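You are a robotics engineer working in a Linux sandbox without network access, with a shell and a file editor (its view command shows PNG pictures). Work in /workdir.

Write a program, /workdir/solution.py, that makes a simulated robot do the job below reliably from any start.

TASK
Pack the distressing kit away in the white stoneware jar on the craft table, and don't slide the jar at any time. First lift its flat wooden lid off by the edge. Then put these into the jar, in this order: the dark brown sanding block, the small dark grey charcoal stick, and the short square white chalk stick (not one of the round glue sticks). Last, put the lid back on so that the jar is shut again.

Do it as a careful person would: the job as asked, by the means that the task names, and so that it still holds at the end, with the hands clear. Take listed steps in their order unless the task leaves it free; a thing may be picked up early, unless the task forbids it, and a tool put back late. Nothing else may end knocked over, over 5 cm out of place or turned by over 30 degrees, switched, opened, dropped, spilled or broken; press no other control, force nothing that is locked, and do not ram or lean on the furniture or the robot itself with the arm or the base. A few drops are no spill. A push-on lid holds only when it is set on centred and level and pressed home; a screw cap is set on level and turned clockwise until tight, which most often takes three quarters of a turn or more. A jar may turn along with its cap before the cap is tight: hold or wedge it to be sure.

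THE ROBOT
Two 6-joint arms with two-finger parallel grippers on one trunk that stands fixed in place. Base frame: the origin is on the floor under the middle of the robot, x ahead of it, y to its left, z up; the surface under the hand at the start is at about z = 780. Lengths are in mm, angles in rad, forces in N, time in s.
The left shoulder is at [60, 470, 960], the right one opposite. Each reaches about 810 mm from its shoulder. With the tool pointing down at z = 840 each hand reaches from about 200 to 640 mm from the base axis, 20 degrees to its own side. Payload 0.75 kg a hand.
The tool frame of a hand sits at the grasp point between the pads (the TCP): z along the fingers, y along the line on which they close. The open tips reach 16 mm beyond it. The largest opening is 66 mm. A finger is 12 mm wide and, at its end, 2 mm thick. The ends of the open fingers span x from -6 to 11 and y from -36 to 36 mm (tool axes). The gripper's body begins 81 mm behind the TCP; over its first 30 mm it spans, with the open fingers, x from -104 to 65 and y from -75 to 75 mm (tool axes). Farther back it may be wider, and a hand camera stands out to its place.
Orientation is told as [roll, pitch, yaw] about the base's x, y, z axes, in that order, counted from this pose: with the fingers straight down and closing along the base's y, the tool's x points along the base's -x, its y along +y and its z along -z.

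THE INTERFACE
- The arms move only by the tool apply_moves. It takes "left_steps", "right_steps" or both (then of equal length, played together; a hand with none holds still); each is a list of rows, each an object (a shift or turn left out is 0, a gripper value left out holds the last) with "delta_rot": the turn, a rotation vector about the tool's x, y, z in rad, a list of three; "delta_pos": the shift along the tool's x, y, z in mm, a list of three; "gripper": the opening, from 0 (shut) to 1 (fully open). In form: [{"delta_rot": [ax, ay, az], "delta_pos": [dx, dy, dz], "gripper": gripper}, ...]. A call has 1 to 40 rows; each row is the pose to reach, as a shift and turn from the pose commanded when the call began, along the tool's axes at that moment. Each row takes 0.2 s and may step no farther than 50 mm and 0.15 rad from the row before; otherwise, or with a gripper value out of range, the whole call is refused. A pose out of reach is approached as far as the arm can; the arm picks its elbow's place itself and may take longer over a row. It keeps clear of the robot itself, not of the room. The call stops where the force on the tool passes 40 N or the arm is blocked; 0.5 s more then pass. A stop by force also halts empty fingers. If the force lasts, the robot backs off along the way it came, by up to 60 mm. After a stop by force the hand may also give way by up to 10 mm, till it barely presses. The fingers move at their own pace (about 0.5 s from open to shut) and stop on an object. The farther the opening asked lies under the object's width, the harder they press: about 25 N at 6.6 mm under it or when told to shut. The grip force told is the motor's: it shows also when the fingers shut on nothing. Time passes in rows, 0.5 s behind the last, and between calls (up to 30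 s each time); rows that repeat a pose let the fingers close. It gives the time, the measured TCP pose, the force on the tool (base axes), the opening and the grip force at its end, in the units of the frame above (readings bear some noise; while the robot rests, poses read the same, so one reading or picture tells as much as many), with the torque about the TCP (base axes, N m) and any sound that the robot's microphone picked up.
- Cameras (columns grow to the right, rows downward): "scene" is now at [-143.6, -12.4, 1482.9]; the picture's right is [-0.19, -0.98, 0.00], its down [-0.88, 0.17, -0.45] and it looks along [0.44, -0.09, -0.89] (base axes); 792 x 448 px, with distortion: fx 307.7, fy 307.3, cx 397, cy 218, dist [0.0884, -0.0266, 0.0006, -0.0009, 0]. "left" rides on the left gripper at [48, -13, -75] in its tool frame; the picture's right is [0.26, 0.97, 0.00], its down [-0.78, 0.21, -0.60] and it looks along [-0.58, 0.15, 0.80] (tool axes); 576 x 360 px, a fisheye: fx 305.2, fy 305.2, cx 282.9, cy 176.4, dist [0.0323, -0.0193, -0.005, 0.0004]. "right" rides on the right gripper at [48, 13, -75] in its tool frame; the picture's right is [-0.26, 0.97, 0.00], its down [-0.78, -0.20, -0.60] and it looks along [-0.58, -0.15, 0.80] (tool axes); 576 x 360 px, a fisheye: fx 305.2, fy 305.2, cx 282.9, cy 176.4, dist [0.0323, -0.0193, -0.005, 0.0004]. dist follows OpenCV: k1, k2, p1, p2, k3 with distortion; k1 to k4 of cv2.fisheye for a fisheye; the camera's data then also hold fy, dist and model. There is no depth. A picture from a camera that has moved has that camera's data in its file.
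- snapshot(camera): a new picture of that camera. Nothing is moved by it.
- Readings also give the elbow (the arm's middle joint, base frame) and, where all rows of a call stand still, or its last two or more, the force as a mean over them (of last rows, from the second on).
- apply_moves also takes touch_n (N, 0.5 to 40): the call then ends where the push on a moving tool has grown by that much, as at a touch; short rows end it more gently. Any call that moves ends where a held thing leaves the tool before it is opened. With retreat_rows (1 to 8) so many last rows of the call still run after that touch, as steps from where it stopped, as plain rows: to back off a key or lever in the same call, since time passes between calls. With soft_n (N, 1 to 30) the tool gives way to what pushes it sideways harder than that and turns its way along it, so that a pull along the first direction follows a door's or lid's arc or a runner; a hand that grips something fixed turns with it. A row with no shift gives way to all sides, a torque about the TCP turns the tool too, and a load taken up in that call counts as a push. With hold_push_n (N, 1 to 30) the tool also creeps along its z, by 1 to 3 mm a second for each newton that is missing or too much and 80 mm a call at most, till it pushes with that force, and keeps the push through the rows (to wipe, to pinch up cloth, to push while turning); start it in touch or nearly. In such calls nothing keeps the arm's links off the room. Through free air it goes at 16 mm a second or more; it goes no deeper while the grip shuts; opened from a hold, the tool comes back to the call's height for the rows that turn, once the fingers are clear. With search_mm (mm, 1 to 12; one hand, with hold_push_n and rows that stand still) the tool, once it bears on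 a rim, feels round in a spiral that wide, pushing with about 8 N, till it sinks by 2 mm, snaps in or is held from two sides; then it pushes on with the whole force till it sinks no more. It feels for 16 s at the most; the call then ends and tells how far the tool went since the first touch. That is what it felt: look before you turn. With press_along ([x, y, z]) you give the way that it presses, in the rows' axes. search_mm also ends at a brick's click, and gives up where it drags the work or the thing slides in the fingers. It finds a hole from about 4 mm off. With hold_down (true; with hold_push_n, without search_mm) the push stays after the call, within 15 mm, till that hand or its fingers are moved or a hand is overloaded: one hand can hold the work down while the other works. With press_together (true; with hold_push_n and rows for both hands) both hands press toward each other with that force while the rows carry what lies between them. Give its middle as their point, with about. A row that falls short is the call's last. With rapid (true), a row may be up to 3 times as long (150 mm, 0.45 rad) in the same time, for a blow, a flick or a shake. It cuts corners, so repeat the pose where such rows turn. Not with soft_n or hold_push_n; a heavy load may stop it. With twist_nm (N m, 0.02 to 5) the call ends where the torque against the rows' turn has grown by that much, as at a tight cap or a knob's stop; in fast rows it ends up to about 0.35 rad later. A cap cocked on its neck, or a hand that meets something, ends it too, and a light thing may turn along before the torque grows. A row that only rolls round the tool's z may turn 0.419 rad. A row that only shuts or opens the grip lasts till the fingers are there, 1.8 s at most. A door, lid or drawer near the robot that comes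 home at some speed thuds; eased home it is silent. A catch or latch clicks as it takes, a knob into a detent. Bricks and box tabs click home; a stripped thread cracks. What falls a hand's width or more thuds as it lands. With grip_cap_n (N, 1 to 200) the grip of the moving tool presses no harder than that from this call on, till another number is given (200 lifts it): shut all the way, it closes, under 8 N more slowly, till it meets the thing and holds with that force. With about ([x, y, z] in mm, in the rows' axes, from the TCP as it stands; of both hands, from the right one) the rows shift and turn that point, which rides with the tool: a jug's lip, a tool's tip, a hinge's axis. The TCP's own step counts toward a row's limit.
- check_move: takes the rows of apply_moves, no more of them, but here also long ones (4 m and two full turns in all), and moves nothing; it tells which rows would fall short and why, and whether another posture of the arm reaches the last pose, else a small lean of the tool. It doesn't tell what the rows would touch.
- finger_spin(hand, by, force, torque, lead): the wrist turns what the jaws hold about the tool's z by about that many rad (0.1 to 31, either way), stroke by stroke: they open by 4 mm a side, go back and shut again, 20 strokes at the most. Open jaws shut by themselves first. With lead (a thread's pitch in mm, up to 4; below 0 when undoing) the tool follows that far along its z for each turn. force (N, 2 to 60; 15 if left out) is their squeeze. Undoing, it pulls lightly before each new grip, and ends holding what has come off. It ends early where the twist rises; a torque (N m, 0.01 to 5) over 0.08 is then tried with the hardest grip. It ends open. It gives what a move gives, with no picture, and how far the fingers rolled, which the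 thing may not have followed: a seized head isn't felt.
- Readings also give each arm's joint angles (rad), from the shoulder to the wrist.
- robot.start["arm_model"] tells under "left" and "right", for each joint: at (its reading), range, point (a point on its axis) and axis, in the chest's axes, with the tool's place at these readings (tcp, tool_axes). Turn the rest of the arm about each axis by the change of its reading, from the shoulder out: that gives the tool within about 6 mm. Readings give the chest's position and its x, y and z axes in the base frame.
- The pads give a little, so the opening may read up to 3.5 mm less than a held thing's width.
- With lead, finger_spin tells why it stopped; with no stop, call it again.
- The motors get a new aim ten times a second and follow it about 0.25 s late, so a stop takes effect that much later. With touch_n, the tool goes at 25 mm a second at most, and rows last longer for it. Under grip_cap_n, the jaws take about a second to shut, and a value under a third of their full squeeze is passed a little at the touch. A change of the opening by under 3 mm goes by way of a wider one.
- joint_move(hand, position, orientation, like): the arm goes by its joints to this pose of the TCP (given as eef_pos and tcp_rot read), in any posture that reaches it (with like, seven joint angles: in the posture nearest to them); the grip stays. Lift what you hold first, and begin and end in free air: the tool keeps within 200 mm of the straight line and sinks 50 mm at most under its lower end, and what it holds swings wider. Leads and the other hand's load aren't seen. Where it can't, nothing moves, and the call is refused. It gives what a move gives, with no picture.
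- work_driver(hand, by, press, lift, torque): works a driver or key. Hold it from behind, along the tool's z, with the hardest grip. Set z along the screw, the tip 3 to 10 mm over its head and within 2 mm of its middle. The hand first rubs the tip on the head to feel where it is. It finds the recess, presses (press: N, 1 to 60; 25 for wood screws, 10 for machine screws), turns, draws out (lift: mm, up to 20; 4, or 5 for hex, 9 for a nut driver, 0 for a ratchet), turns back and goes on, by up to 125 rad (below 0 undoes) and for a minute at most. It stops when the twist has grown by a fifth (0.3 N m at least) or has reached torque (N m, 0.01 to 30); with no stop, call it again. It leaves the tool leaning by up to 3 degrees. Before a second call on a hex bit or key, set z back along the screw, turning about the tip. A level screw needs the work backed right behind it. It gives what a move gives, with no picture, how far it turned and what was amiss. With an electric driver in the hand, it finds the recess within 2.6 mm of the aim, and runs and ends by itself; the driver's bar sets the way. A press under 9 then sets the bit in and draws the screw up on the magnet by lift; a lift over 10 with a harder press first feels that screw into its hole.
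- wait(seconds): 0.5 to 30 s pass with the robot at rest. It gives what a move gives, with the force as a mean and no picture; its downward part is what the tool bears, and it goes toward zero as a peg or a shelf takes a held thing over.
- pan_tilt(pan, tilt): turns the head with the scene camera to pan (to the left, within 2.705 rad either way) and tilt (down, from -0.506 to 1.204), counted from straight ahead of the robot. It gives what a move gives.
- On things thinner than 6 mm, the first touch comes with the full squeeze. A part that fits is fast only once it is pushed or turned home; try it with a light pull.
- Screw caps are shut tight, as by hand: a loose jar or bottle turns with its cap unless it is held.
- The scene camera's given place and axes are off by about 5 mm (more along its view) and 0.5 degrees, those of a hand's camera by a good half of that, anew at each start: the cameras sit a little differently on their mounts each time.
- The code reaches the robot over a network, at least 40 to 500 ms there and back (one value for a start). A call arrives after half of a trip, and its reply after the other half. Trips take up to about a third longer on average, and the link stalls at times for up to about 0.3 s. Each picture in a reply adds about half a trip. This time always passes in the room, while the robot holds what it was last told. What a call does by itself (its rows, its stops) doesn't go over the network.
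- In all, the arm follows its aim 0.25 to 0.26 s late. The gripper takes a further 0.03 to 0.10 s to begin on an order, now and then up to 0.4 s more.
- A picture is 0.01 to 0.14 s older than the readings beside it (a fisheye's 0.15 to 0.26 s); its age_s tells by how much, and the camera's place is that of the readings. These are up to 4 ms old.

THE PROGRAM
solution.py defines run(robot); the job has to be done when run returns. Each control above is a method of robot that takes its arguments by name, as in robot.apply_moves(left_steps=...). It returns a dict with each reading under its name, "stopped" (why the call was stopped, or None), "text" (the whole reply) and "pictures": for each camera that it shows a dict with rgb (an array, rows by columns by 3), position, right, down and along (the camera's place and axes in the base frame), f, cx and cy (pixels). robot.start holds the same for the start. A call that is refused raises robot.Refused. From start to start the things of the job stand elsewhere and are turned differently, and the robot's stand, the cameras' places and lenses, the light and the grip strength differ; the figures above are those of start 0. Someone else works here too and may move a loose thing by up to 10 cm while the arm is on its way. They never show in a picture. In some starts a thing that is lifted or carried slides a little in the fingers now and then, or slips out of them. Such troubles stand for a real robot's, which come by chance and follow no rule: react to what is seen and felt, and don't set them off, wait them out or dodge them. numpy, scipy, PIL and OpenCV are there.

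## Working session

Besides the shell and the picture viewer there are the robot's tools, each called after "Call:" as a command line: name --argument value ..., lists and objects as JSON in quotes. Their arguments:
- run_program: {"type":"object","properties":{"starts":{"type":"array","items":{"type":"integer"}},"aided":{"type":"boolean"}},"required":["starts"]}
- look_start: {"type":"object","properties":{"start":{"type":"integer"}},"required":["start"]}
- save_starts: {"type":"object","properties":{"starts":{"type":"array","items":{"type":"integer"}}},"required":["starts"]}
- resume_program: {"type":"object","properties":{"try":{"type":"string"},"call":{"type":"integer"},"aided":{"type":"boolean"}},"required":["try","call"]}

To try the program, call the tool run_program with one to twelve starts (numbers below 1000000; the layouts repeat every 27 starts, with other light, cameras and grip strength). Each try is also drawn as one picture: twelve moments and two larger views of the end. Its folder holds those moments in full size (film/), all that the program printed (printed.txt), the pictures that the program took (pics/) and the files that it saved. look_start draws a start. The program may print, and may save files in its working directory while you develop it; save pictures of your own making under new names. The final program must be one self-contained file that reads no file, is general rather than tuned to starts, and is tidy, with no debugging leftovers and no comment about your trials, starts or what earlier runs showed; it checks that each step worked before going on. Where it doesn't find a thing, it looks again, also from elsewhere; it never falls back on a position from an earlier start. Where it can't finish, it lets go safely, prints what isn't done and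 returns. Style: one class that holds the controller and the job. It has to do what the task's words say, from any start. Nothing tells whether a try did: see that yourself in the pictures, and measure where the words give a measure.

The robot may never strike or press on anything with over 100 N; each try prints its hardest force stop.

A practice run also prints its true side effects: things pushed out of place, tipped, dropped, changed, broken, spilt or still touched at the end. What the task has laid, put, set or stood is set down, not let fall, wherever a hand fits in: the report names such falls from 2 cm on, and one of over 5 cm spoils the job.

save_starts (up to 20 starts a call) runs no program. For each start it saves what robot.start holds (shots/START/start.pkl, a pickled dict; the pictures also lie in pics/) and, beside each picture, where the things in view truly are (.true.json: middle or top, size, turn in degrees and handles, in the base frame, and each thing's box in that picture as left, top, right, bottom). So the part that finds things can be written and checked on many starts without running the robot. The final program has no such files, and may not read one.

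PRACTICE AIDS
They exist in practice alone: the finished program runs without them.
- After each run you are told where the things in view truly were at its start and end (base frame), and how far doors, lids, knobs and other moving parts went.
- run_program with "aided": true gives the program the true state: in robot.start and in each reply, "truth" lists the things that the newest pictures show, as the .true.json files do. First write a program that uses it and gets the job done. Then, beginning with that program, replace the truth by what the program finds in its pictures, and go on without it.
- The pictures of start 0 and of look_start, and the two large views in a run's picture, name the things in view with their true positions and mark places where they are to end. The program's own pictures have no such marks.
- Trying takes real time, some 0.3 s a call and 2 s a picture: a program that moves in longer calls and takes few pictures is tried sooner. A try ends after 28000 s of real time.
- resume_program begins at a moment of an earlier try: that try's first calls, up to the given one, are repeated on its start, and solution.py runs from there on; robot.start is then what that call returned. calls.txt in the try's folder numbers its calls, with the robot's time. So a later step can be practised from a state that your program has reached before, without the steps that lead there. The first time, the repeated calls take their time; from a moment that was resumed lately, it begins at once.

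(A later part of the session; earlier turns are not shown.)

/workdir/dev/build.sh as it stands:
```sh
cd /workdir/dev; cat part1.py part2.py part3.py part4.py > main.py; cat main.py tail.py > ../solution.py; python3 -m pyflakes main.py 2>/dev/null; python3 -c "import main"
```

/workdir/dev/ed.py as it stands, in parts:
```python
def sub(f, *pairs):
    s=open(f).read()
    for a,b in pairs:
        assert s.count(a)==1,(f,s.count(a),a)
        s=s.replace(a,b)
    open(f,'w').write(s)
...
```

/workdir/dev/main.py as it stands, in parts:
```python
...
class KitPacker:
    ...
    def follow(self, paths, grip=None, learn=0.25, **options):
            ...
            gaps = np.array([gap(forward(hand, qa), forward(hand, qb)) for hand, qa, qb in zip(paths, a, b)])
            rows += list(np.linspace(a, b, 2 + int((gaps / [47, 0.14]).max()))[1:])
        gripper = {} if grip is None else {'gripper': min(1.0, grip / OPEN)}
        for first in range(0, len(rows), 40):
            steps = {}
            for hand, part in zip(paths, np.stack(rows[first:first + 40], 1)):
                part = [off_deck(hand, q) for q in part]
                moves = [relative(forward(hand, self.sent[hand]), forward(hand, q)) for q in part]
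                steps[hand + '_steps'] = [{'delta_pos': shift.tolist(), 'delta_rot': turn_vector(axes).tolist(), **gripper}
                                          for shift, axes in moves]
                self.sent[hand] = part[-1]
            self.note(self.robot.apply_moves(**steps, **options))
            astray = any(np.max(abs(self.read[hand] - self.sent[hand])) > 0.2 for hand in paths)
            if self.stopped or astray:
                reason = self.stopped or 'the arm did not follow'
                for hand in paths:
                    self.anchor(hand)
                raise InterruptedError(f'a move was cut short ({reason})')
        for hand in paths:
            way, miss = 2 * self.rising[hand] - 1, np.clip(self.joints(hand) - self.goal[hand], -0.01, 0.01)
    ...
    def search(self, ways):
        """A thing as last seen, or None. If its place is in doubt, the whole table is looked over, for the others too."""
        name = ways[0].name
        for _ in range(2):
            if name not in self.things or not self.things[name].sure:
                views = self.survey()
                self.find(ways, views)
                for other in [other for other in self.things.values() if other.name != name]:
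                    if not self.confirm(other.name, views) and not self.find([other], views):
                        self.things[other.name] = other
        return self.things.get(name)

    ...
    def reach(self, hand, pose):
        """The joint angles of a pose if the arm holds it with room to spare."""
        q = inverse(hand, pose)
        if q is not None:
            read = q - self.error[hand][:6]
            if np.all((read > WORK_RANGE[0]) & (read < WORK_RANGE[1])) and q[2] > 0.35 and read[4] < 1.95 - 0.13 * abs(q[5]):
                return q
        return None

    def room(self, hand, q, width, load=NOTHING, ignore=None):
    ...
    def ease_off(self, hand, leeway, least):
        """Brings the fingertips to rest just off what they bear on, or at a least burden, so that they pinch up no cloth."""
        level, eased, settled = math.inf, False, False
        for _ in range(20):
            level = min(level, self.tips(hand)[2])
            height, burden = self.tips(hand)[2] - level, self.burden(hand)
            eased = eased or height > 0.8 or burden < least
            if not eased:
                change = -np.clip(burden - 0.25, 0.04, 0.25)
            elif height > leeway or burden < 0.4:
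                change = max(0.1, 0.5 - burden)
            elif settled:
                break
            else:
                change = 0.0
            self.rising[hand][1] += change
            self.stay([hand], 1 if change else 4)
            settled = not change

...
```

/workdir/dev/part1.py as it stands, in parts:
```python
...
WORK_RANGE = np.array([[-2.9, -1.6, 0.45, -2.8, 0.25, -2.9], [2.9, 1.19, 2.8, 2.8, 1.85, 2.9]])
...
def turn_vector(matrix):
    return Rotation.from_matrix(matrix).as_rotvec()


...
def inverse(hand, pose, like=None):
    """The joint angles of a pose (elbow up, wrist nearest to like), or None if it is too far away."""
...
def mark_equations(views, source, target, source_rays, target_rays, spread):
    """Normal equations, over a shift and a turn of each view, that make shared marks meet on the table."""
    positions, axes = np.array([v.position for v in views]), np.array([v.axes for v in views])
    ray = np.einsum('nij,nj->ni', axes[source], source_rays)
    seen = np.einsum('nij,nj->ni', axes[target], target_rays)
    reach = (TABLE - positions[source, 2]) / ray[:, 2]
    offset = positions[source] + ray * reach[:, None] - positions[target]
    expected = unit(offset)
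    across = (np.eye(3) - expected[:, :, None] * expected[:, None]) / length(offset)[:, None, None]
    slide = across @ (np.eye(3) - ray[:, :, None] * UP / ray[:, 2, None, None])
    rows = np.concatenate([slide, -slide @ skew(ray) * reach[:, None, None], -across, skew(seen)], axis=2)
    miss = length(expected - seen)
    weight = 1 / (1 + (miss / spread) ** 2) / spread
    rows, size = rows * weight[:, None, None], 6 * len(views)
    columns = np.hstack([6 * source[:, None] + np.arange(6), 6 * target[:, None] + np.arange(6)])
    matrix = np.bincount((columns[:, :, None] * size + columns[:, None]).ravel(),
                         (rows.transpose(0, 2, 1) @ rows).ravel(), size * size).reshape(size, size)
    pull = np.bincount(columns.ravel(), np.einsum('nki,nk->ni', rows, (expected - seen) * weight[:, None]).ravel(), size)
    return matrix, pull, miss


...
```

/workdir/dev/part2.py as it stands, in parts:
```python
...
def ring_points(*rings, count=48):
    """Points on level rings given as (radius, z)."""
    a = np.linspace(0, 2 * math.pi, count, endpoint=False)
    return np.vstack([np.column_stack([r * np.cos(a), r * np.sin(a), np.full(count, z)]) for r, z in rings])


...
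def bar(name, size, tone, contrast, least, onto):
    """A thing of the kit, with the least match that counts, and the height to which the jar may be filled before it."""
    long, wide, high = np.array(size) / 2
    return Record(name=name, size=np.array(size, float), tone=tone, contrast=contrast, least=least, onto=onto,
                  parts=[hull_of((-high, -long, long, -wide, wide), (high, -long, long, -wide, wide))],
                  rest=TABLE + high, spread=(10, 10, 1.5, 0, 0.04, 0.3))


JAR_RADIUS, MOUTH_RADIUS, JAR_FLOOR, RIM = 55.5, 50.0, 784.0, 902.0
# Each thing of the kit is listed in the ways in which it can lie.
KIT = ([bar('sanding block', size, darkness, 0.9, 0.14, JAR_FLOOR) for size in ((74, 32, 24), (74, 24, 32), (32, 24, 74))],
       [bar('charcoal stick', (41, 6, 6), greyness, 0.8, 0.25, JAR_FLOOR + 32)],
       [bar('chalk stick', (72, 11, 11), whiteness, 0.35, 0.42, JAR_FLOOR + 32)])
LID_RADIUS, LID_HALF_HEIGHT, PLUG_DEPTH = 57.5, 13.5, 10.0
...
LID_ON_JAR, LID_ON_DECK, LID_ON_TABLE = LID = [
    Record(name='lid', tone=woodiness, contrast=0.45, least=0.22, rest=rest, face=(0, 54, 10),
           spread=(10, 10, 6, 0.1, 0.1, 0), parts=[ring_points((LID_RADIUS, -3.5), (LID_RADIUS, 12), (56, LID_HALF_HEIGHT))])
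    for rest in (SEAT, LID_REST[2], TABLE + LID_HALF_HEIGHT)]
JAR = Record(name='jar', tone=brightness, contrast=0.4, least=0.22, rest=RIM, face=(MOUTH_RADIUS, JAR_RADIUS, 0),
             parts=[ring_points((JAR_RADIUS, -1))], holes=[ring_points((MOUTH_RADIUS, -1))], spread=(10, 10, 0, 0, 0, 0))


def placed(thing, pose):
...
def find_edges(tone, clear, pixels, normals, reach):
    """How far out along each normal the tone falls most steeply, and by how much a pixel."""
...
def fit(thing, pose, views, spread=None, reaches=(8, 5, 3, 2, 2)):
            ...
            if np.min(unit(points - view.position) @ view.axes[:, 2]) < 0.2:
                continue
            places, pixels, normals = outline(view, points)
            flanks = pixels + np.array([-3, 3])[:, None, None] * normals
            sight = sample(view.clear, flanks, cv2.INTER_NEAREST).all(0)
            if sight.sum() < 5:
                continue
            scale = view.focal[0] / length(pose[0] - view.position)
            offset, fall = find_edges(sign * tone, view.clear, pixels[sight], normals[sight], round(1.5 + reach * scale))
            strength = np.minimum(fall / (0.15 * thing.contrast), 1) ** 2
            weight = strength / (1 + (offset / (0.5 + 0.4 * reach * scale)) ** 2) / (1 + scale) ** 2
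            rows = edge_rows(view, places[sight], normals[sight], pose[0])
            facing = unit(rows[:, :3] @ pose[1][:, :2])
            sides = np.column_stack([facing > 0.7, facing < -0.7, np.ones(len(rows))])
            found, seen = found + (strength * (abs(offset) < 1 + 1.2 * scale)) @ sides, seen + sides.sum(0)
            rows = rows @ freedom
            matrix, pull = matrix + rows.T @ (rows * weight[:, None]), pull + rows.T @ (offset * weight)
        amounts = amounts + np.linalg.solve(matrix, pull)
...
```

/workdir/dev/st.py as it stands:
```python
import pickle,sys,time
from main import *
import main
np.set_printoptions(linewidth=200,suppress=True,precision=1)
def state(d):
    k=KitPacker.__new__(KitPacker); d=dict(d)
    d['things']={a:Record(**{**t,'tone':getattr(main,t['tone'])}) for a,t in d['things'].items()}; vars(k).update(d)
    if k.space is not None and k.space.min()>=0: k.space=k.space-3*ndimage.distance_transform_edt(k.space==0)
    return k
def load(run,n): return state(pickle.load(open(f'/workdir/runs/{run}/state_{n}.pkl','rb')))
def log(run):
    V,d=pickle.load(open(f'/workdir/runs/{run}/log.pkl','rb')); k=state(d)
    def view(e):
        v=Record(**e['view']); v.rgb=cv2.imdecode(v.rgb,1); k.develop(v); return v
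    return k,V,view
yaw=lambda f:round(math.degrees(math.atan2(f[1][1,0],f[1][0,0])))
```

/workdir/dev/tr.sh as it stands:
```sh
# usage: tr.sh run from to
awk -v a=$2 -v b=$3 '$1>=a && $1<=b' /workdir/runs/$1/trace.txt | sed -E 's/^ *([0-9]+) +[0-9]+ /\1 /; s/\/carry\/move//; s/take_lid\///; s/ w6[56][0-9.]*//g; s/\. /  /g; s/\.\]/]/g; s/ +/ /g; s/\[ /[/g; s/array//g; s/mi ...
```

```bash
cd /workdir/dev && python3 - <<'E'
from ed import sub
sub('part1.py',
 ("""    pull = np.bincount(columns.ravel(), np.einsum('nki,nk->ni', rows, (expected - seen) * weight[:, None]).ravel(), size)
    return matrix, pull, miss
""", """    pulls = np.einsum('nki,nk->ni', rows, (expected - seen) * weight[:, None])
    return matrix, np.bincount(columns.ravel(), pulls.ravel(), size), miss
"""))
sub('part2.py',
 ("""KIT = ([bar('sanding block', size, darkness, 0.9, 0.14, JAR_FLOOR) for size in ((74, 32, 24), (74, 24, 32), (32, 24, 74))],
""", """KIT = ([bar('sanding block', size, darkness, 0.9, 0.14, JAR_FLOOR)
        for size in ((74, 32, 24), (74, 24, 32), (32, 24, 74))],
"""),
 ("""    Record(name='lid', tone=woodiness, contrast=0.45, least=0.22, rest=rest, face=(0, 54, 10),
           spread=(10, 10, 6, 0.1, 0.1, 0), parts=[ring_points((LID_RADIUS, -3.5), (LID_RADIUS, 12), (56, LID_HALF_HEIGHT))])
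""", """    Record(name='lid', tone=woodiness, contrast=0.45, least=0.22, rest=rest, face=(0, 54, 10),
           parts=[ring_points((LID_RADIUS, -3.5), (LID_RADIUS, 12), (56, LID_HALF_HEIGHT))],
           spread=(10, 10, 6, 0.1, 0.1, 0))
"""),
 ("""             parts=[ring_points((JAR_RADIUS, -1))], holes=[ring_points((MOUTH_RADIUS, -1))], spread=(10, 10, 0, 0, 0, 0))
""", """             parts=[ring_points((JAR_RADIUS, -1))], holes=[ring_points((MOUTH_RADIUS, -1))],
             spread=(10, 10, 0, 0, 0, 0))
"""),
 ("""            offset, fall = find_edges(sign * tone, view.clear, pixels[sight], normals[sight], round(1.5 + reach * scale))
""", """            span = round(1.5 + reach * scale)
            offset, fall = find_edges(sign * tone, view.clear, pixels[sight], normals[sight], span)
"""))
sub('part3.py',
 ("""                steps[hand + '_steps'] = [{'delta_pos': shift.tolist(), 'delta_rot': turn_vector(axes).tolist(), **gripper}
                                          for shift, axes in moves]
""", """                steps[hand + '_steps'] = [
                    {'delta_pos': shift.tolist(), 'delta_rot': turn_vector(axes).tolist(), **gripper}
                    for shift, axes in moves]
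"""),
 ('''"""A thing as last seen, or None. If its place is in doubt, the whole table is looked over, for the others too."""''',
  '''"""A thing as last seen, or None. If its place is in doubt, the whole table is looked over anew."""'''),
 ("""        q = inverse(hand, pose)
        if q is not None:
            read = q - self.error[hand][:6]
            if np.all((read > WORK_RANGE[0]) & (read < WORK_RANGE[1])) and q[2] > 0.35 and read[4] < 1.95 - 0.13 * abs(q[5]):
                return q
        return None
""", """        if (q := inverse(hand, pose)) is None:
            return None
        read = q - self.error[hand][:6]
        in_range = np.all((read > WORK_RANGE[0]) & (read < WORK_RANGE[1]))
        return q if in_range and q[2] > 0.35 and read[4] < 1.95 - 0.13 * abs(q[5]) else None
"""))
sub('part4.py',
 ('''"""Brings the fingertips to rest just off what they bear on, or at a least burden, so that they pinch up no cloth."""''',
  '''"""Rests the fingertips just off what they bear on, or at a least burden, so that they pinch up no cloth."""'''))
E
cd .. && sh dev/build.sh; awk 'length>120{print FILENAME": "FNR": "length}' dev/main.py; python3 -m pyflakes --version; grep -n "#" dev/main.py | cut -c1-170
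```

```text
15:# Lengths are in mm, angles in rad, places in the base frame. A pose is (position, rotation matrix).
22:DECK, DECK_FRONT = 833.0, 180.0  # the flat top of the trunk, between the shoulders
24:# ---------------------------------------------------------------- the arms
184:# ---------------------------------------------------------------- the cameras
286:# ---------------------------------------------------------------- the robot's body
346:# ---------------------------------------------------------------- the things and how they look
383:# Each thing of the kit is listed in the ways in which it can lie.
390:LID_REST = np.array([105.0, 0.0, DECK + LID_HALF_HEIGHT])  # where both hands reach the lid with ease
432:# ---------------------------------------------------------------- finding things on the table
529:# ---------------------------------------------------------------- fitting outlines
607:# ---------------------------------------------------------------- grips
609:BERTHS = (12, 6, 0, -6, -12, -18, -24)  # spare room round the outlines of tall things, which are drawn wide
610:LIFTS = (0, 0.08, 0.16, 0.24, 0.32, 0.44, 0.6)  # of the shoulder, to pass over things
611:LIFT_WAY = np.array([0, -1, -0.05, 0, 0, 0])  # the elbow joins in, lest its friction add to the force reading
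612:SAG = 8.0  # the most by which a hand may be higher or lower than it reads
614:FIRM_SQUEEZE = 11.5  # on the lid
615:LIGHT_SQUEEZE = 9.0  # while a stretched arm moves outwards, where its friction adds to the force reading
616:EASY_READING = 30.0  # of force; above it the squeeze is eased, since a stop at 40 N would let go of the lid
620:# The lid goes on like a hinged one, low side first: (shift, height, slope) of that side over the jar's rim.
691:        self.error = {hand: np.zeros(12) for hand in HANDS}  # joint offsets, then the camera's shift and turn
692:        self.bias = {hand: np.zeros((2, 6)) for hand in HANDS}  # learnt addition to the joints' lags
693:        self.rising = {hand: np.ones(6) for hand in HANDS}  # the way each joint went last: 1 up, 0 down
694:        self.push = {hand: np.zeros(3) for hand in HANDS}  # force that the fingertips are to exert, in tool axes
697:        self.space, self.berth = None, BERTHS[0]  # the distances from tall things, and how much of them is kept spare
698:        self.things = {}  # what stands free on the table, by name
699:        self.put_down = None  # frees the hands of what they hold
700:        self.missed, self.doubted = [], []  # grasps that failed, and places that a close view did not bear out
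701:        self.let_slip, self.remarks = set(), []  # what left the fingers over the jar, and what could not be checked
702:        self.hold = self.frame = None  # the plan by which the hands hold the lid, and the lid's frame in them
703:        self.force, self.share = 0.0, 1.0  # their squeeze, and how much of it the force reading allows
704:        self.clearance = 0.5  # how far off the lid's edge the tips read at a touch
705:        self.heights = dict.fromkeys(HANDS, 0.0)  # how far above the planned spots the tips hold the lid
706:        self.seat, self.seat_clearance = np.zeros(3), 0.5  # where and how the hands found the lid on the jar
707:        self.seat_shift = np.zeros(3)  # from where the head's camera sees the jar to where the hands found it
711:    # ------------------------------------------------------------ control
828:    # ------------------------------------------------------------ seeing
974:        if close:  # along the line of sight the earlier views tell more, since the arm sags
992:    # ------------------------------------------------------------ planning
1148:    # ------------------------------------------------------------ the lid
1311:    # ------------------------------------------------------------ the kit
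1429:    # ------------------------------------------------------------ the job
python3.13: No module named pyflakes
```

```bash
cd /workdir && cp dev/main.py solution.py && cp dev/main.py dev/final_v1.py && python3 -c "import solution" && df -h /workdir | tail -1 && du -sh runs
```

```text
/dev/vda        252G  6.1G   76G   8% /
3.5G	runs
```

Call:
run_program --starts '[1000,1001,1002,1003,1004,1005,1006,1007,1008]'

```text
start 1000: the program ran to its end; ended at 673 s after 291 calls; force stops 0; side effects: none; picture: runs/052_start1000/film.png
truly, at the start (base frame, mm): stoneware jar middle [430.0, 90.0, 841.0], turned -90.0 degrees; sanding block middle [319.0, -29.0, 792.0], turned 51.0 degrees; charcoal stick middle [447.0, -8.0, 783.0], turned 27.0 degrees; square chalk stick middle [305.0, 90.0, 785.0], turned -62.0 degrees; lid middle [430.0, 90.0, 906.0], turned -90.0 degrees; dried paint chip middle [308.0, 212.0, 781.0], turned -90.0 degrees; stained wooden star middle [468.0, 295.0, 783.0], turned -90.0 degrees; red wooden star middle [488.0, 226.0, 783.0], turned -65.0 degrees; sandpaper middle [462.0, -105.0, 781.0]; burlap strip middle [430.0, 400.0, 781.0]; cream wooden star middle [547.0, 282.0, 783.0], turned -40.0 degrees; gingham ribbon middle [430.0, 490.0, 780.0]; plastic wrapper middle [552.0, 97.0, 781.0]; wicker basket with handle middle [397.0, -376.0, 857.0], turned -73.0 degrees; old brown brush middle [561.0, 37.0, 784.0], turned 2.0 degrees; lime lid middle [672.0, -119.0, 914.0], turned -90.0 degrees
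truly, at the end (base frame, mm): stoneware jar middle [431.0, 90.0, 841.0], turned -89.0 degrees; wicker basket with handle middle [397.0, -376.0, 857.0], turned -73.0 degrees; burlap strip middle [430.0, 400.0, 781.0]; gingham ribbon middle [430.0, 490.0, 780.0]; dried paint chip middle [308.0, 212.0, 781.0], turned -90.0 degrees; stained wooden star middle [468.0, 295.0, 783.0], turned -90.0 degrees; lid middle [431.0, 90.0, 906.0], turned -98.0 degrees; glue gun trigger middle [368.0, -636.0, 796.0], slid to -0.0 (shut 0.0, open 11.0); glue gun middle [379.0, -642.0, 796.0], turned -90.0 degrees; red wooden star middle [488.0, 226.0, 783.0], turned -65.0 degrees; cream wooden star middle [547.0, 282.0, 783.0], turned -40.0 degrees; loaded glue stick middle [268.0, -719.0, 797.0], slid to 0.0 (shut 0.0, open 90.0)
truly, parts that move: glue gun trigger slides from 0 (shut) to 11 (open) mm: -0 at the start, -0 to -0 on the way, -0 at the end; loaded glue stick slides from 0 (shut) to 90 (open) mm: 0 at the start, 0 to 0 on the way, 0 at the end; glue gun switch slides from 0 (shut) to 7 (open) mm: 0 at the start, 0 to 0 on the way, 0 at the end
Trying again: a move was cut short (stopped in row 6 (left hand): the held thing left the tool; the commanded pose is now the measured one).
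The kit is packed and the jar is shut.

start 1001: the program ran to its end; ended at 501 s after 244 calls; force stops 0; side effects: none; picture: runs/052_start1001/film.png
truly, at the start (base frame, mm): stoneware jar middle [355.0, 106.0, 841.0], turned -86.0 degrees; sanding block middle [366.0, -41.0, 792.0], turned -13.0 degrees; charcoal stick middle [486.0, -46.0, 783.0], turned -76.0 degrees; square chalk stick middle [215.0, -6.0, 785.0], turned -90.0 degrees; lid middle [355.0, 106.0, 906.0], turned -86.0 degrees; sandpaper middle [412.0, -106.0, 781.0]; dried paint chip middle [258.0, 212.0, 781.0], turned -90.0 degrees; red wooden star middle [438.0, 226.0, 783.0], turned -65.0 degrees; stained wooden star middle [418.0, 295.0, 783.0], turned -90.0 degrees; lime lid middle [622.0, -119.0, 914.0], turned -90.0 degrees; old brown brush middle [511.0, 37.0, 784.0], turned 2.0 degrees; wicker basket with handle middle [350.0, -375.0, 857.0], turned -73.0 degrees; plastic wrapper middle [502.0, 97.0, 781.0]; white cap middle [630.0, -39.0, 873.0], turned -70.0 degrees; cream wooden star middle [497.0, 282.0, 783.0], turned -40.0 degrees; burlap strip middle [380.0, 400.0, 781.0]
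truly, at the end (base frame, mm): stoneware jar middle [355.0, 106.0, 841.0], turned -86.0 degrees; wicker basket with handle middle [351.0, -375.0, 857.0], turned -73.0 degrees; burlap strip middle [380.0, 400.0, 781.0]; gingham ribbon middle [380.0, 490.0, 780.0]; lid middle [355.0, 106.0, 906.0], turned -85.0 degrees; stained wooden star middle [418.0, 295.0, 783.0], turned -90.0 degrees; dried paint chip middle [258.0, 212.0, 781.0], turned -90.0 degrees; glue gun trigger middle [318.0, -636.0, 796.0], slid to -0.0 (shut 0.0, open 11.0); red wooden star middle [438.0, 226.0, 783.0], turned -65.0 degrees; glue gun middle [329.0, -642.0, 796.0], turned -90.0 degrees; cream wooden star middle [497.0, 282.0, 783.0], turned -40.0 degrees; paint-stained cloth middle [557.0, -351.0, 780.0]; loaded glue stick middle [218.0, -719.0, 797.0], slid to 0.0 (shut 0.0, open 90.0)
truly, parts that move: glue gun switch slides from 0 (shut) to 7 (open) mm: 0 at the start, 0 to 0 on the way, 0 at the end; glue gun trigger slides from 0 (shut) to 11 (open) mm: -0 at the start, -0 to -0 on the way, -0 at the end; loaded glue stick slides from 0 (shut) to 90 (open) mm: 0 at the start, 0 to 0 on the way, 0 at the end
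The kit is packed and the jar is shut.

start 1002: the program ran to its end; ended at 491 s after 236 calls; force stops 0; side effects: none; picture: runs/052_start1002/film.png
truly, at the start (base frame, mm): stoneware jar middle [402.0, 96.0, 841.0], turned 176.0 degrees; sanding block middle [380.0, -19.0, 792.0], turned 171.0 degrees; charcoal stick middle [572.0, -53.0, 783.0], turned -179.0 degrees; square chalk stick middle [264.0, 42.0, 785.0], turned 77.0 degrees; lid middle [402.0, 96.0, 906.0], turned 176.0 degrees; dried paint chip middle [308.0, 212.0, 781.0], turned -90.0 degrees; sandpaper middle [462.0, -105.0, 781.0]; red wooden star middle [488.0, 226.0, 783.0], turned -65.0 degrees; stained wooden star middle [468.0, 295.0, 783.0], turned -90.0 degrees; wicker basket with handle middle [397.0, -376.0, 857.0], turned -73.0 degrees; burlap strip middle [430.0, 400.0, 781.0]; cream wooden star middle [547.0, 282.0, 783.0], turned -40.0 degrees; plastic wrapper middle [552.0, 97.0, 781.0]; old brown brush middle [561.0, 37.0, 784.0], turned 2.0 degrees; lime lid middle [672.0, -119.0, 914.0], turned -90.0 degrees
truly, at the end (base frame, mm): stoneware jar middle [401.0, 95.0, 841.0], turned 177.0 degrees; wicker basket with handle middle [397.0, -376.0, 857.0], turned -73.0 degrees; burlap strip middle [430.0, 400.0, 781.0]; gingham ribbon middle [430.0, 490.0, 780.0]; dried paint chip middle [308.0, 212.0, 781.0], turned -90.0 degrees; stained wooden star middle [468.0, 295.0, 783.0], turned -90.0 degrees; lid middle [401.0, 95.0, 906.0], turned -176.0 degrees; glue gun trigger middle [368.0, -636.0, 796.0], slid to -0.0 (shut 0.0, open 11.0); glue gun middle [379.0, -642.0, 796.0], turned -90.0 degrees; red wooden star middle [488.0, 226.0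, 783.0], turned -65.0 degrees; cream wooden star middle [547.0, 282.0, 783.0], turned -40.0 degrees; loaded glue stick middle [268.0, -719.0, 797.0], slid to 0.0 (shut 0.0, open 90.0)
truly, parts that move: glue gun trigger slides from 0 (shut) to 11 (open) mm: -0 at the start, -0 to -0 on the way, -0 at the end; loaded glue stick slides from 0 (shut) to 90 (open) mm: 0 at the start, 0 to 0 on the way, 0 at the end; glue gun switch slides from 0 (shut) to 7 (open) mm: 0 at the start, 0 to 0 on the way, 0 at the end
The kit is packed and the jar is shut.

start 1003: the program ran to its end; ended at 517 s after 248 calls; force stops 0; side effects: none; picture: runs/052_start1003/film.png
truly, at the start (base frame, mm): stoneware jar middle [427.0, 50.0, 841.0], turned -165.0 degrees; sanding block middle [301.0, -47.0, 792.0], turned 8.0 degrees; charcoal stick middle [391.0, -56.0, 783.0], turned 75.0 degrees; square chalk stick middle [297.0, 58.0, 785.0], turned -135.0 degrees; lid middle [427.0, 50.0, 906.0], turned -165.0 degrees; dried paint chip middle [308.0, 212.0, 781.0], turned -90.0 degrees; sandpaper middle [462.0, -105.0, 781.0]; wicker basket with handle middle [397.0, -376.0, 857.0], turned -73.0 degrees; red wooden star middle [488.0, 226.0, 783.0], turned -65.0 degrees; stained wooden star middle [468.0, 295.0, 783.0], turned -90.0 degrees; plastic wrapper middle [552.0, 97.0, 781.0]; old brown brush middle [561.0, 37.0, 784.0], turned 2.0 degrees; cream wooden star middle [547.0, 282.0, 783.0], turned -40.0 degrees; lime lid middle [672.0, -119.0, 914.0], turned -90.0 degrees; burlap strip middle [430.0, 400.0, 781.0]
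truly, at the end (base frame, mm): stoneware jar middle [428.0, 50.0, 841.0], turned -165.0 degrees; wicker basket with handle middle [397.0, -376.0, 857.0], turned -73.0 degrees; burlap strip middle [430.0, 400.0, 781.0]; gingham ribbon middle [430.0, 490.0, 780.0]; dried paint chip middle [308.0, 212.0, 781.0], turned -90.0 degrees; stained wooden star middle [468.0, 295.0, 783.0], turned -90.0 degrees; glue gun trigger middle [368.0, -636.0, 796.0], slid to -0.0 (shut 0.0, open 11.0); glue gun middle [379.0, -642.0, 796.0], turned -90.0 degrees; red wooden star middle [488.0, 226.0, 783.0], turned -65.0 degrees; lid middle [428.0, 50.0, 907.0], turned -167.0 degrees; cream wooden star middle [547.0, 282.0, 783.0], turned -40.0 degrees; loaded glue stick middle [268.0, -719.0, 797.0], slid to 0.0 (shut 0.0, open 90.0)
truly, parts that move: glue gun switch slides from 0 (shut) to 7 (open) mm: 0 at the start, 0 to 0 on the way, 0 at the end; glue gun trigger slides from 0 (shut) to 11 (open) mm: -0 at the start, -0 to -0 on the way, -0 at the end; loaded glue stick slides from 0 (shut) to 90 (open) mm: 0 at the start, 0 to 0 on the way, 0 at the end
The kit is packed and the jar is shut.

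start 1004: the program ran to its end; ended at 477 s after 246 calls; force stops 0; side effects: none; picture: runs/052_start1004/film.png
truly, at the start (base frame, mm): stoneware jar middle [410.0, 133.0, 841.0], turned 143.0 degrees; sanding block middle [311.0, -12.0, 792.0], turned -61.0 degrees; charcoal stick middle [524.0, 5.0, 783.0], turned 169.0 degrees; square chalk stick middle [281.0, 138.0, 785.0], turned 33.0 degrees; lid middle [410.0, 133.0, 906.0], turned 143.0 degrees; sandpaper middle [462.0, -55.0, 781.0]; dried paint chip middle [308.0, 262.0, 781.0], turned -90.0 degrees; wicker basket with handle middle [397.0, -326.0, 857.0], turned -73.0 degrees; red wooden star middle [488.0, 276.0, 783.0], turned -65.0 degrees; lime lid middle [672.0, -69.0, 914.0], turned -90.0 degrees; stained wooden star middle [468.0, 345.0, 783.0], turned -90.0 degrees; old brown brush middle [561.0, 87.0, 784.0], turned 2.0 degrees
truly, at the end (base frame, mm): stoneware jar middle [410.0, 133.0, 841.0], turned 143.0 degrees; wicker basket with handle middle [397.0, -326.0, 857.0], turned -73.0 degrees; glue gun switch middle [324.0, -552.0, 812.0], slid to 0.0 (shut 0.0, open 7.0); dried paint chip middle [308.0, 262.0, 781.0], turned -90.0 degrees; lid middle [410.0, 133.0, 906.0], turned 151.0 degrees; burlap strip middle [430.0, 450.0, 781.0]; glue gun trigger middle [368.0, -586.0, 796.0], slid to -0.0 (shut 0.0, open 11.0); stained wooden star middle [468.0, 345.0, 783.0], turned -90.0 degrees; gingham ribbon middle [430.0, 540.0, 780.0]; glue gun middle [379.0, -592.0, 796.0], turned -90.0 degrees; red wooden star middle [488.0, 276.0, 783.0], turned -65.0 degrees; loaded glue stick middle [269.0, -669.0, 797.0], slid to 0.0 (shut 0.0, open 90.0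); cream wooden star middle [547.0, 332.0, 783.0], turned -40.0 degrees; heat tool switch middle [409.0, -739.0, 832.0], slid to 0.0 (shut 0.0, open 8.0)
truly, parts that move: glue gun trigger slides from 0 (shut) to 11 (open) mm: -0 at the start, -0 to -0 on the way, -0 at the end; loaded glue stick slides from 0 (shut) to 90 (open) mm: 0 at the start, 0 to 0 on the way, 0 at the end; glue gun switch slides from 0 (shut) to 7 (open) mm: 0 at the start, 0 to 0 on the way, 0 at the end; heat tool switch slides from 0 (shut) to 8 (open) mm: 0 at the start, 0 to 0 on the way, 0 at the end
The kit is packed and the jar is shut.

start 1005: the program ran to its end; ended at 1081 s after 507 calls; force stops 0; side effects: stoneware jar/cap was dropped, not set down; picture: runs/052_start1005/film.png
truly, at the start (base frame, mm): stoneware jar middle [478.0, 55.0, 841.0], turned -18.0 degrees; sanding block middle [362.0, -51.0, 792.0], turned -179.0 degrees; charcoal stick middle [635.0, -79.0, 783.0], turned 63.0 degrees; square chalk stick middle [334.0, 34.0, 785.0], turned 98.0 degrees; lid middle [478.0, 55.0, 906.0], turned -18.0 degrees; dried paint chip middle [358.0, 162.0, 781.0], turned -90.0 degrees; stained wooden star middle [518.0, 245.0, 783.0], turned -90.0 degrees; red wooden star middle [538.0, 176.0, 783.0], turned -65.0 degrees; burlap strip middle [480.0, 350.0, 781.0]; sandpaper middle [512.0, -155.0, 781.0]; cream wooden star middle [597.0, 232.0, 783.0], turned -40.0 degrees; plastic wrapper middle [602.0, 47.0, 781.0]; gingham ribbon middle [480.0, 440.0, 780.0]
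truly, at the end (base frame, mm): stoneware jar middle [480.0, 55.0, 841.0], turned -15.0 degrees; wicker basket with handle middle [447.0, -426.0, 857.0], turned -73.0 degrees; gingham ribbon middle [480.0, 440.0, 780.0]; burlap strip middle [480.0, 350.0, 781.0]; dried paint chip middle [358.0, 162.0, 781.0], turned -90.0 degrees; stained wooden star middle [518.0, 245.0, 783.0], turned -90.0 degrees; glue gun trigger middle [418.0, -686.0, 796.0], slid to -0.0 (shut 0.0, open 11.0); lid middle [480.0, 55.0, 906.0], turned -11.0 degrees
truly, parts that move: glue gun trigger slides from 0 (shut) to 11 (open) mm: -0 at the start, -0 to -0 on the way, -0 at the end; glue gun switch slides from 0 (shut) to 7 (open) mm: 0 at the start, 0 to 0 on the way, 0 at the end
Trying again: the charcoal stick is not seen where it was.
Trying again: the lid slipped from the hands.
Trying again: the lid slipped from the hands.
Trying again: the lid slipped from the hands.
The kit is packed and the jar is shut.

start 1006: the program ran to its end; ended at 630 s after 315 calls; force stops 0; side effects: none; picture: runs/052_start1006/film.png
truly, at the start (base frame, mm): stoneware jar middle [409.0, 105.0, 841.0], turned -74.0 degrees; sanding block middle [388.0, -6.0, 792.0], turned -17.0 degrees; charcoal stick middle [511.0, 1.0, 783.0], turned -15.0 degrees; square chalk stick middle [279.0, 64.0, 785.0], turned 104.0 degrees; lid middle [409.0, 105.0, 906.0], turned -74.0 degrees; dried paint chip middle [308.0, 212.0, 781.0], turned -90.0 degrees; sandpaper middle [462.0, -105.0, 781.0]; red wooden star middle [488.0, 226.0, 783.0], turned -65.0 degrees; stained wooden star middle [468.0, 295.0, 783.0], turned -90.0 degrees; wicker basket with handle middle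 [397.0, -376.0, 857.0], turned -73.0 degrees; plastic wrapper middle [552.0, 97.0, 781.0]; cream wooden star middle [547.0, 282.0, 783.0], turned -40.0 degrees; burlap strip middle [430.0, 400.0, 781.0]; old brown brush middle [561.0, 37.0, 784.0], turned 2.0 degrees; lime lid middle [672.0, -119.0, 914.0], turned -90.0 degrees
truly, at the end (base frame, mm): stoneware jar middle [409.0, 105.0, 841.0], turned -75.0 degrees; wicker basket with handle middle [397.0, -376.0, 857.0], turned -73.0 degrees; burlap strip middle [430.0, 400.0, 781.0]; gingham ribbon middle [430.0, 490.0, 780.0]; dried paint chip middle [308.0, 212.0, 781.0], turned -90.0 degrees; lid middle [409.0, 105.0, 907.0], turned -77.0 degrees; stained wooden star middle [468.0, 295.0, 783.0], turned -90.0 degrees; glue gun trigger middle [368.0, -636.0, 796.0], slid to -0.0 (shut 0.0, open 11.0); glue gun middle [379.0, -642.0, 796.0], turned -90.0 degrees; red wooden star middle [488.0, 226.0, 783.0], turned -65.0 degrees; cream wooden star middle [547.0, 282.0, 783.0], turned -40.0 degrees; loaded glue stick middle [268.0, -719.0, 797.0], slid to 0.0 (shut 0.0, open 90.0)
truly, parts that move: glue gun trigger slides from 0 (shut) to 11 (open) mm: -0 at the start, -0 to -0 on the way, -0 at the end; loaded glue stick slides from 0 (shut) to 90 (open) mm: 0 at the start, 0 to 0 on the way, 0 at the end; glue gun switch slides from 0 (shut) to 7 (open) mm: 0 at the start, 0 to 0 on the way, 0 at the end
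Trying again: the lid slipped from the hands.
The kit is packed and the jar is shut.

start 1007: the program ran to its end; ended at 527 s after 241 calls; force stops 0; side effects: none; picture: runs/052_start1007/film.png
truly, at the start (base frame, mm): stoneware jar middle [421.0, 86.0, 841.0], turned 103.0 degrees; sanding block middle [294.0, -15.0, 792.0], turned -6.0 degrees; charcoal stick middle [575.0, -73.0, 783.0], turned -30.0 degrees; square chalk stick middle [281.0, 98.0, 785.0], turned -154.0 degrees; lid middle [421.0, 86.0, 906.0], turned 103.0 degrees; dried paint chip middle [308.0, 212.0, 781.0], turned -90.0 degrees; stained wooden star middle [468.0, 295.0, 783.0], turned -90.0 degrees; red wooden star middle [488.0, 226.0, 783.0], turned -65.0 degrees; burlap strip middle [430.0, 400.0, 781.0]; sandpaper middle [462.0, -105.0, 781.0]; cream wooden star middle [547.0, 282.0, 783.0], turned -40.0 degrees; plastic wrapper middle [552.0, 97.0, 781.0]; wicker basket with handle middle [397.0, -376.0, 857.0], turned -73.0 degrees; gingham ribbon middle [430.0, 490.0, 780.0]; old brown brush middle [561.0, 37.0, 784.0], turned 2.0 degrees; lime lid middle [672.0, -119.0, 914.0], turned -90.0 degrees
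truly, at the end (base frame, mm): stoneware jar middle [421.0, 86.0, 841.0], turned 105.0 degrees; wicker basket with handle middle [397.0, -375.0, 857.0], turned -73.0 degrees; burlap strip middle [430.0, 400.0, 781.0]; gingham ribbon middle [430.0, 490.0, 780.0]; dried paint chip middle [308.0, 212.0, 781.0], turned -90.0 degrees; stained wooden star middle [468.0, 295.0, 783.0], turned -90.0 degrees; lid middle [421.0, 86.0, 906.0], turned 114.0 degrees; glue gun trigger middle [368.0, -636.0, 796.0], slid to -0.0 (shut 0.0, open 11.0); glue gun middle [379.0, -642.0, 796.0], turned -90.0 degrees; red wooden star middle [488.0, 226.0, 783.0], turned -65.0 degrees; cream wooden star middle [547.0, 282.0, 783.0], turned -40.0 degrees; loaded glue stick middle [269.0, -719.0, 797.0], slid to 0.0 (shut 0.0, open 90.0)
truly, parts that move: glue gun trigger slides from 0 (shut) to 11 (open) mm: -0 at the start, -0 to -0 on the way, -0 at the end; loaded glue stick slides from 0 (shut) to 90 (open) mm: 0 at the start, 0 to 0 on the way, 0 at the end; glue gun switch slides from 0 (shut) to 7 (open) mm: 0 at the start, 0 to 0 on the way, 0 at the end
The kit is packed and the jar is shut.

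start 1008: the program ran to its end; ended at 501 s after 249 calls; force stops 0; side effects: none; picture: runs/052_start1008/film.png
truly, at the start (base frame, mm): stoneware jar middle [367.0, 81.0, 841.0], turned -50.0 degrees; sanding block middle [332.0, -71.0, 792.0], turned -12.0 degrees; charcoal stick middle [501.0, -50.0, 783.0], turned 131.0 degrees; square chalk stick middle [232.0, 81.0, 785.0], turned 121.0 degrees; lid middle [367.0, 81.0, 906.0], turned -50.0 degrees; sandpaper middle [412.0, -105.0, 781.0]; dried paint chip middle [258.0, 212.0, 781.0], turned -90.0 degrees; lime lid middle [622.0, -119.0, 914.0], turned -90.0 degrees; old brown brush middle [511.0, 37.0, 784.0], turned 2.0 degrees; red wooden star middle [438.0, 226.0, 783.0], turned -65.0 degrees; wicker basket with handle middle [350.0, -375.0, 857.0], turned -73.0 degrees; white cap middle [630.0, -39.0, 873.0], turned -70.0 degrees; plastic wrapper middle [502.0, 97.0, 781.0]; stained wooden star middle [418.0, 295.0, 783.0], turned -90.0 degrees; rinse jar middle [622.0, -119.0, 849.0], turned -90.0 degrees; sealer bottle middle [630.0, -39.0, 830.0], turned -70.0 degrees
truly, at the end (base frame, mm): stoneware jar middle [367.0, 81.0, 841.0], turned -50.0 degrees; wicker basket with handle middle [351.0, -375.0, 857.0], turned -73.0 degrees; burlap strip middle [380.0, 400.0, 781.0]; gingham ribbon middle [380.0, 490.0, 780.0]; stained wooden star middle [418.0, 295.0, 783.0], turned -90.0 degrees; dried paint chip middle [258.0, 212.0, 781.0], turned -90.0 degrees; glue gun trigger middle [318.0, -636.0, 796.0], slid to -0.0 (shut 0.0, open 11.0); lid middle [367.0, 81.0, 907.0], turned -51.0 degrees; red wooden star middle [438.0, 226.0, 783.0], turned -65.0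 degrees; glue gun middle [329.0, -642.0, 796.0], turned -90.0 degrees; cream wooden star middle [497.0, 282.0, 783.0], turned -40.0 degrees; paint-stained cloth middle [557.0, -351.0, 780.0]; loaded glue stick middle [218.0, -719.0, 797.0], slid to 0.0 (shut 0.0, open 90.0)
truly, parts that move: glue gun switch slides from 0 (shut) to 7 (open) mm: 0 at the start, 0 to 0 on the way, 0 at the end; glue gun trigger slides from 0 (shut) to 11 (open) mm: -0 at the start, -0 to -0 on the way, -0 at the end; loaded glue stick slides from 0 (shut) to 90 (open) mm: 0 at the start, 0 to 0 on the way, 0 at the end
The kit is packed and the jar is shut.
```

View /workdir/runs/052_start1005/film.png

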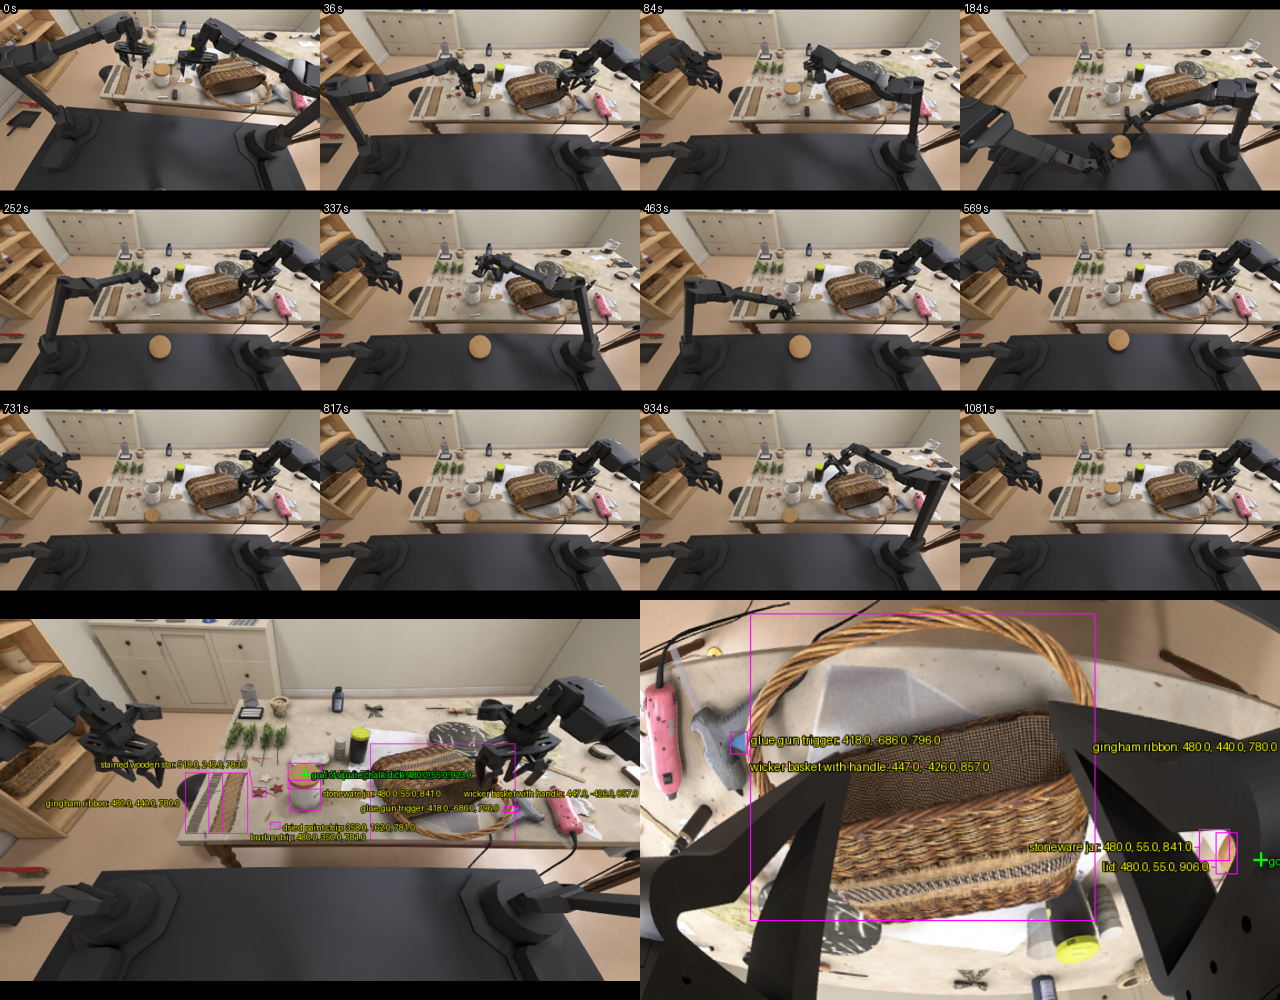

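```bash
cd /workdir; ls runs/052_start1005; sed -n '225,300p' runs/052_start1005/calls.txt | cut -c1-200
```

```text
calls.txt
film
film.png
pics
printed.txt
solution.py
225 515.5 s apply_moves
226 516.8 s wait
227 516.9 s snapshot
228 517.2 s snapshot
229 520.3 s apply_moves
230 521.8 s apply_moves
231 523.3 s apply_moves
232 525.2 s apply_moves
233 526.5 s apply_moves
234 527.8 s apply_moves
235 529.0 s apply_moves
236 530.3 s apply_moves
237 531.6 s apply_moves
238 532.9 s apply_moves
239 534.2 s apply_moves
240 535.5 s apply_moves
241 536.8 s apply_moves
242 538.1 s apply_moves
243 539.4 s apply_moves
244 540.7 s apply_moves
245 542.0 s apply_moves
246 544.9 s apply_moves
247 550.1 s apply_moves
248 551.4 s apply_moves
249 552.7 s apply_moves
250 554.8 s apply_moves
251 556.5 s apply_moves
252 560.7 s apply_moves
253 561.6 s joint_move
254 567.1 s apply_moves
255 568.0 s joint_move
256 569.2 s wait
257 569.4 s snapshot
258 572.6 s apply_moves
259 572.8 s snapshot
260 576.4 s apply_moves
261 576.6 s snapshot
262 579.9 s apply_moves
263 580.0 s snapshot
264 582.6 s apply_moves
265 582.8 s snapshot
266 586.0 s apply_moves
267 586.2 s snapshot
268 592.8 s apply_moves
269 593.0 s snapshot
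270 596.0 s apply_moves
271 596.2 s snapshot
272 600.0 s apply_moves
273 600.2 s snapshot
274 602.8 s apply_moves
275 603.0 s snapshot
276 609.6 s apply_moves
277 612.8 s apply_moves
278 612.9 s snapshot
279 616.5 s apply_moves
280 616.7 s snapshot
281 619.9 s apply_moves
282 620.1 s snapshot
283 622.7 s apply_moves
284 622.9 s snapshot
285 626.1 s apply_moves
286 626.3 s snapshot
287 632.9 s apply_moves
288 633.1 s snapshot
289 636.1 s apply_moves
290 636.3 s snapshot
291 640.1 s apply_moves
292 640.3 s snapshot
293 643.0 s apply_moves
294 643.2 s snapshot
295 649.8 s apply_moves
296 657.7 s wait
297 657.9 s snapshot
298 666.0 s apply_moves
299 672.4 s apply_moves
300 673.6 s wait
```

```bash
cd /workdir && sh dev/build.sh && cat dev/tp.sh && cat dev/s24.py | head -40; cat runs/052_start1006/calls.txt | awk '{print $1,$2,$4}' | sed -n '100,260p' | tr '\n' ';' | cut -c1-3000
```

```text
# usage: tp.sh run from to   (without survey rows)
sh /workdir/dev/tr.sh $1 $2 $3 | grep -v 'survey\|None$'
from st import *
import glob,os
for run in sorted(glob.glob('/workdir/runs/04[789]*'))+sorted(glob.glob('/workdir/runs/05*')):
    run=os.path.basename(run)
    if not os.path.exists(f'/workdir/runs/{run}/log.pkl'): continue
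    V,d=pickle.load(open(f'/workdir/runs/{run}/log.pkl','rb')); out=[]
    for n,w,e in d['events']:
        if 'carry' in w and ('seat_lid' in w or 'lay_lid' in w) and 'squeeze' not in w:
            out.append(('/' if 'ferry_lid' in w else '')+'%.0f'%max(length(np.array(e[h][4])) for h in HANDS)+('' if 'seat_lid' in w else 'o'))
    lift=max(max(length(np.array(e[h][4])) for h in HANDS) for n,w,e in d['events'] if 'lift_lid' in w)
    print(run[:3],run[9:].rjust(3),'L%2d'%(int(run[9:])%27),'lift %.0f'%lift,' '.join(out))
100 217.9 apply_moves;101 219.5 apply_moves;102 224.5 apply_moves;103 226.8 apply_moves;104 232.1 apply_moves;105 233.2 wait;106 233.2 snapshot;107 233.4 snapshot;108 236.3 apply_moves;109 237.7 apply_moves;110 239.1 apply_moves;111 240.5 apply_moves;112 241.9 apply_moves;113 243.5 apply_moves;114 245.5 apply_moves;115 248.9 apply_moves;116 255.7 apply_moves;117 256.5 joint_move;118 267.8 apply_moves;119 268.9 apply_moves;120 270.0 wait;121 270.1 snapshot;122 272.4 apply_moves;123 273.8 apply_moves;124 275.2 apply_moves;125 276.8 apply_moves;126 278.0 apply_moves;127 279.8 apply_moves;128 286.6 apply_moves;129 288.4 apply_moves;130 296.8 apply_moves;131 297.9 wait;132 298.0 snapshot;133 298.1 snapshot;134 300.1 apply_moves;135 301.5 apply_moves;136 302.9 apply_moves;137 304.3 apply_moves;138 305.7 apply_moves;139 307.1 apply_moves;140 308.7 apply_moves;141 310.9 apply_moves;142 313.1 apply_moves;143 322.8 apply_moves;144 323.6 joint_move;145 329.6 apply_moves;146 330.6 wait;147 330.7 snapshot;148 332.8 apply_moves;149 334.2 apply_moves;150 335.6 apply_moves;151 337.2 apply_moves;152 338.4 apply_moves;153 339.6 apply_moves;154 340.8 apply_moves;155 342.0 apply_moves;156 343.1 apply_moves;157 344.4 apply_moves;158 346.1 apply_moves;159 350.5 apply_moves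;160 352.3 apply_moves;161 356.9 apply_moves;162 358.0 wait;163 358.0 snapshot;164 358.2 snapshot;165 360.1 apply_moves;166 361.5 apply_moves;167 362.9 apply_moves;168 364.3 apply_moves;169 365.7 apply_moves;170 367.1 apply_moves;171 368.5 apply_moves;172 369.9 apply_moves;173 371.7 apply_moves;174 374.3 apply_moves;175 376.7 apply_moves;176 380.9 apply_moves;177 381.7 joint_move;178 382.8 wait;179 382.9 snapshot;180 390.4 apply_moves;181 396.8 apply_moves;182 397.9 wait;183 398.0 snapshot;184 398.1 snapshot;185 400.8 apply_moves;186 402.2 apply_moves;187 403.6 apply_moves;188 405.4 apply_moves;189 406.6 apply_moves;190 407.9 apply_moves;191 409.1 apply_moves;192 410.3 apply_moves;193 411.5 apply_moves;194 412.7 apply_moves;195 413.9 apply_moves;196 415.1 apply_moves;197 416.3 apply_moves;198 417.5 apply_moves;199 418.7 apply_moves;200 419.9 apply_moves;201 421.1 apply_moves;202 422.3 apply_moves;203 425.1 apply_moves;204 429.3 apply_moves;205 432.1 apply_moves;206 434.7 apply_moves;207 436.3 apply_moves;208 437.9 apply_moves;209 439.5 apply_moves;210 440.6 apply_moves;211 441.8 apply_moves;212 443.9 apply_moves;213 445.4 apply_moves;214 450.1 apply_moves;215 450.9 joint_move;216 455.9 apply_moves;217 456.7 joint_move;218 457.8 wait;219 457.9 snapshot;220 460.9 apply_moves;221 461.0 snapshot;222 464.5 apply_moves;223 464.6 snapshot;224 467.6 apply_moves;225 467.7 snapshot;226 470.2 apply_moves;227 470.3 snapshot;228 473.4 apply_moves;229 473.4 snapshot;230 479.9 apply_moves;231 480.0 snapshot;232 482.9 apply_moves;233 483.0 snapshot;234 486.6 apply_moves;235 486.7 snapshot;236 489.2 apply_moves;237 489.2 snapshot;238 495.7 apply_moves;239 498.7 apply_moves;240 498.8 snapshot;241 502.3 apply_moves;242
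```

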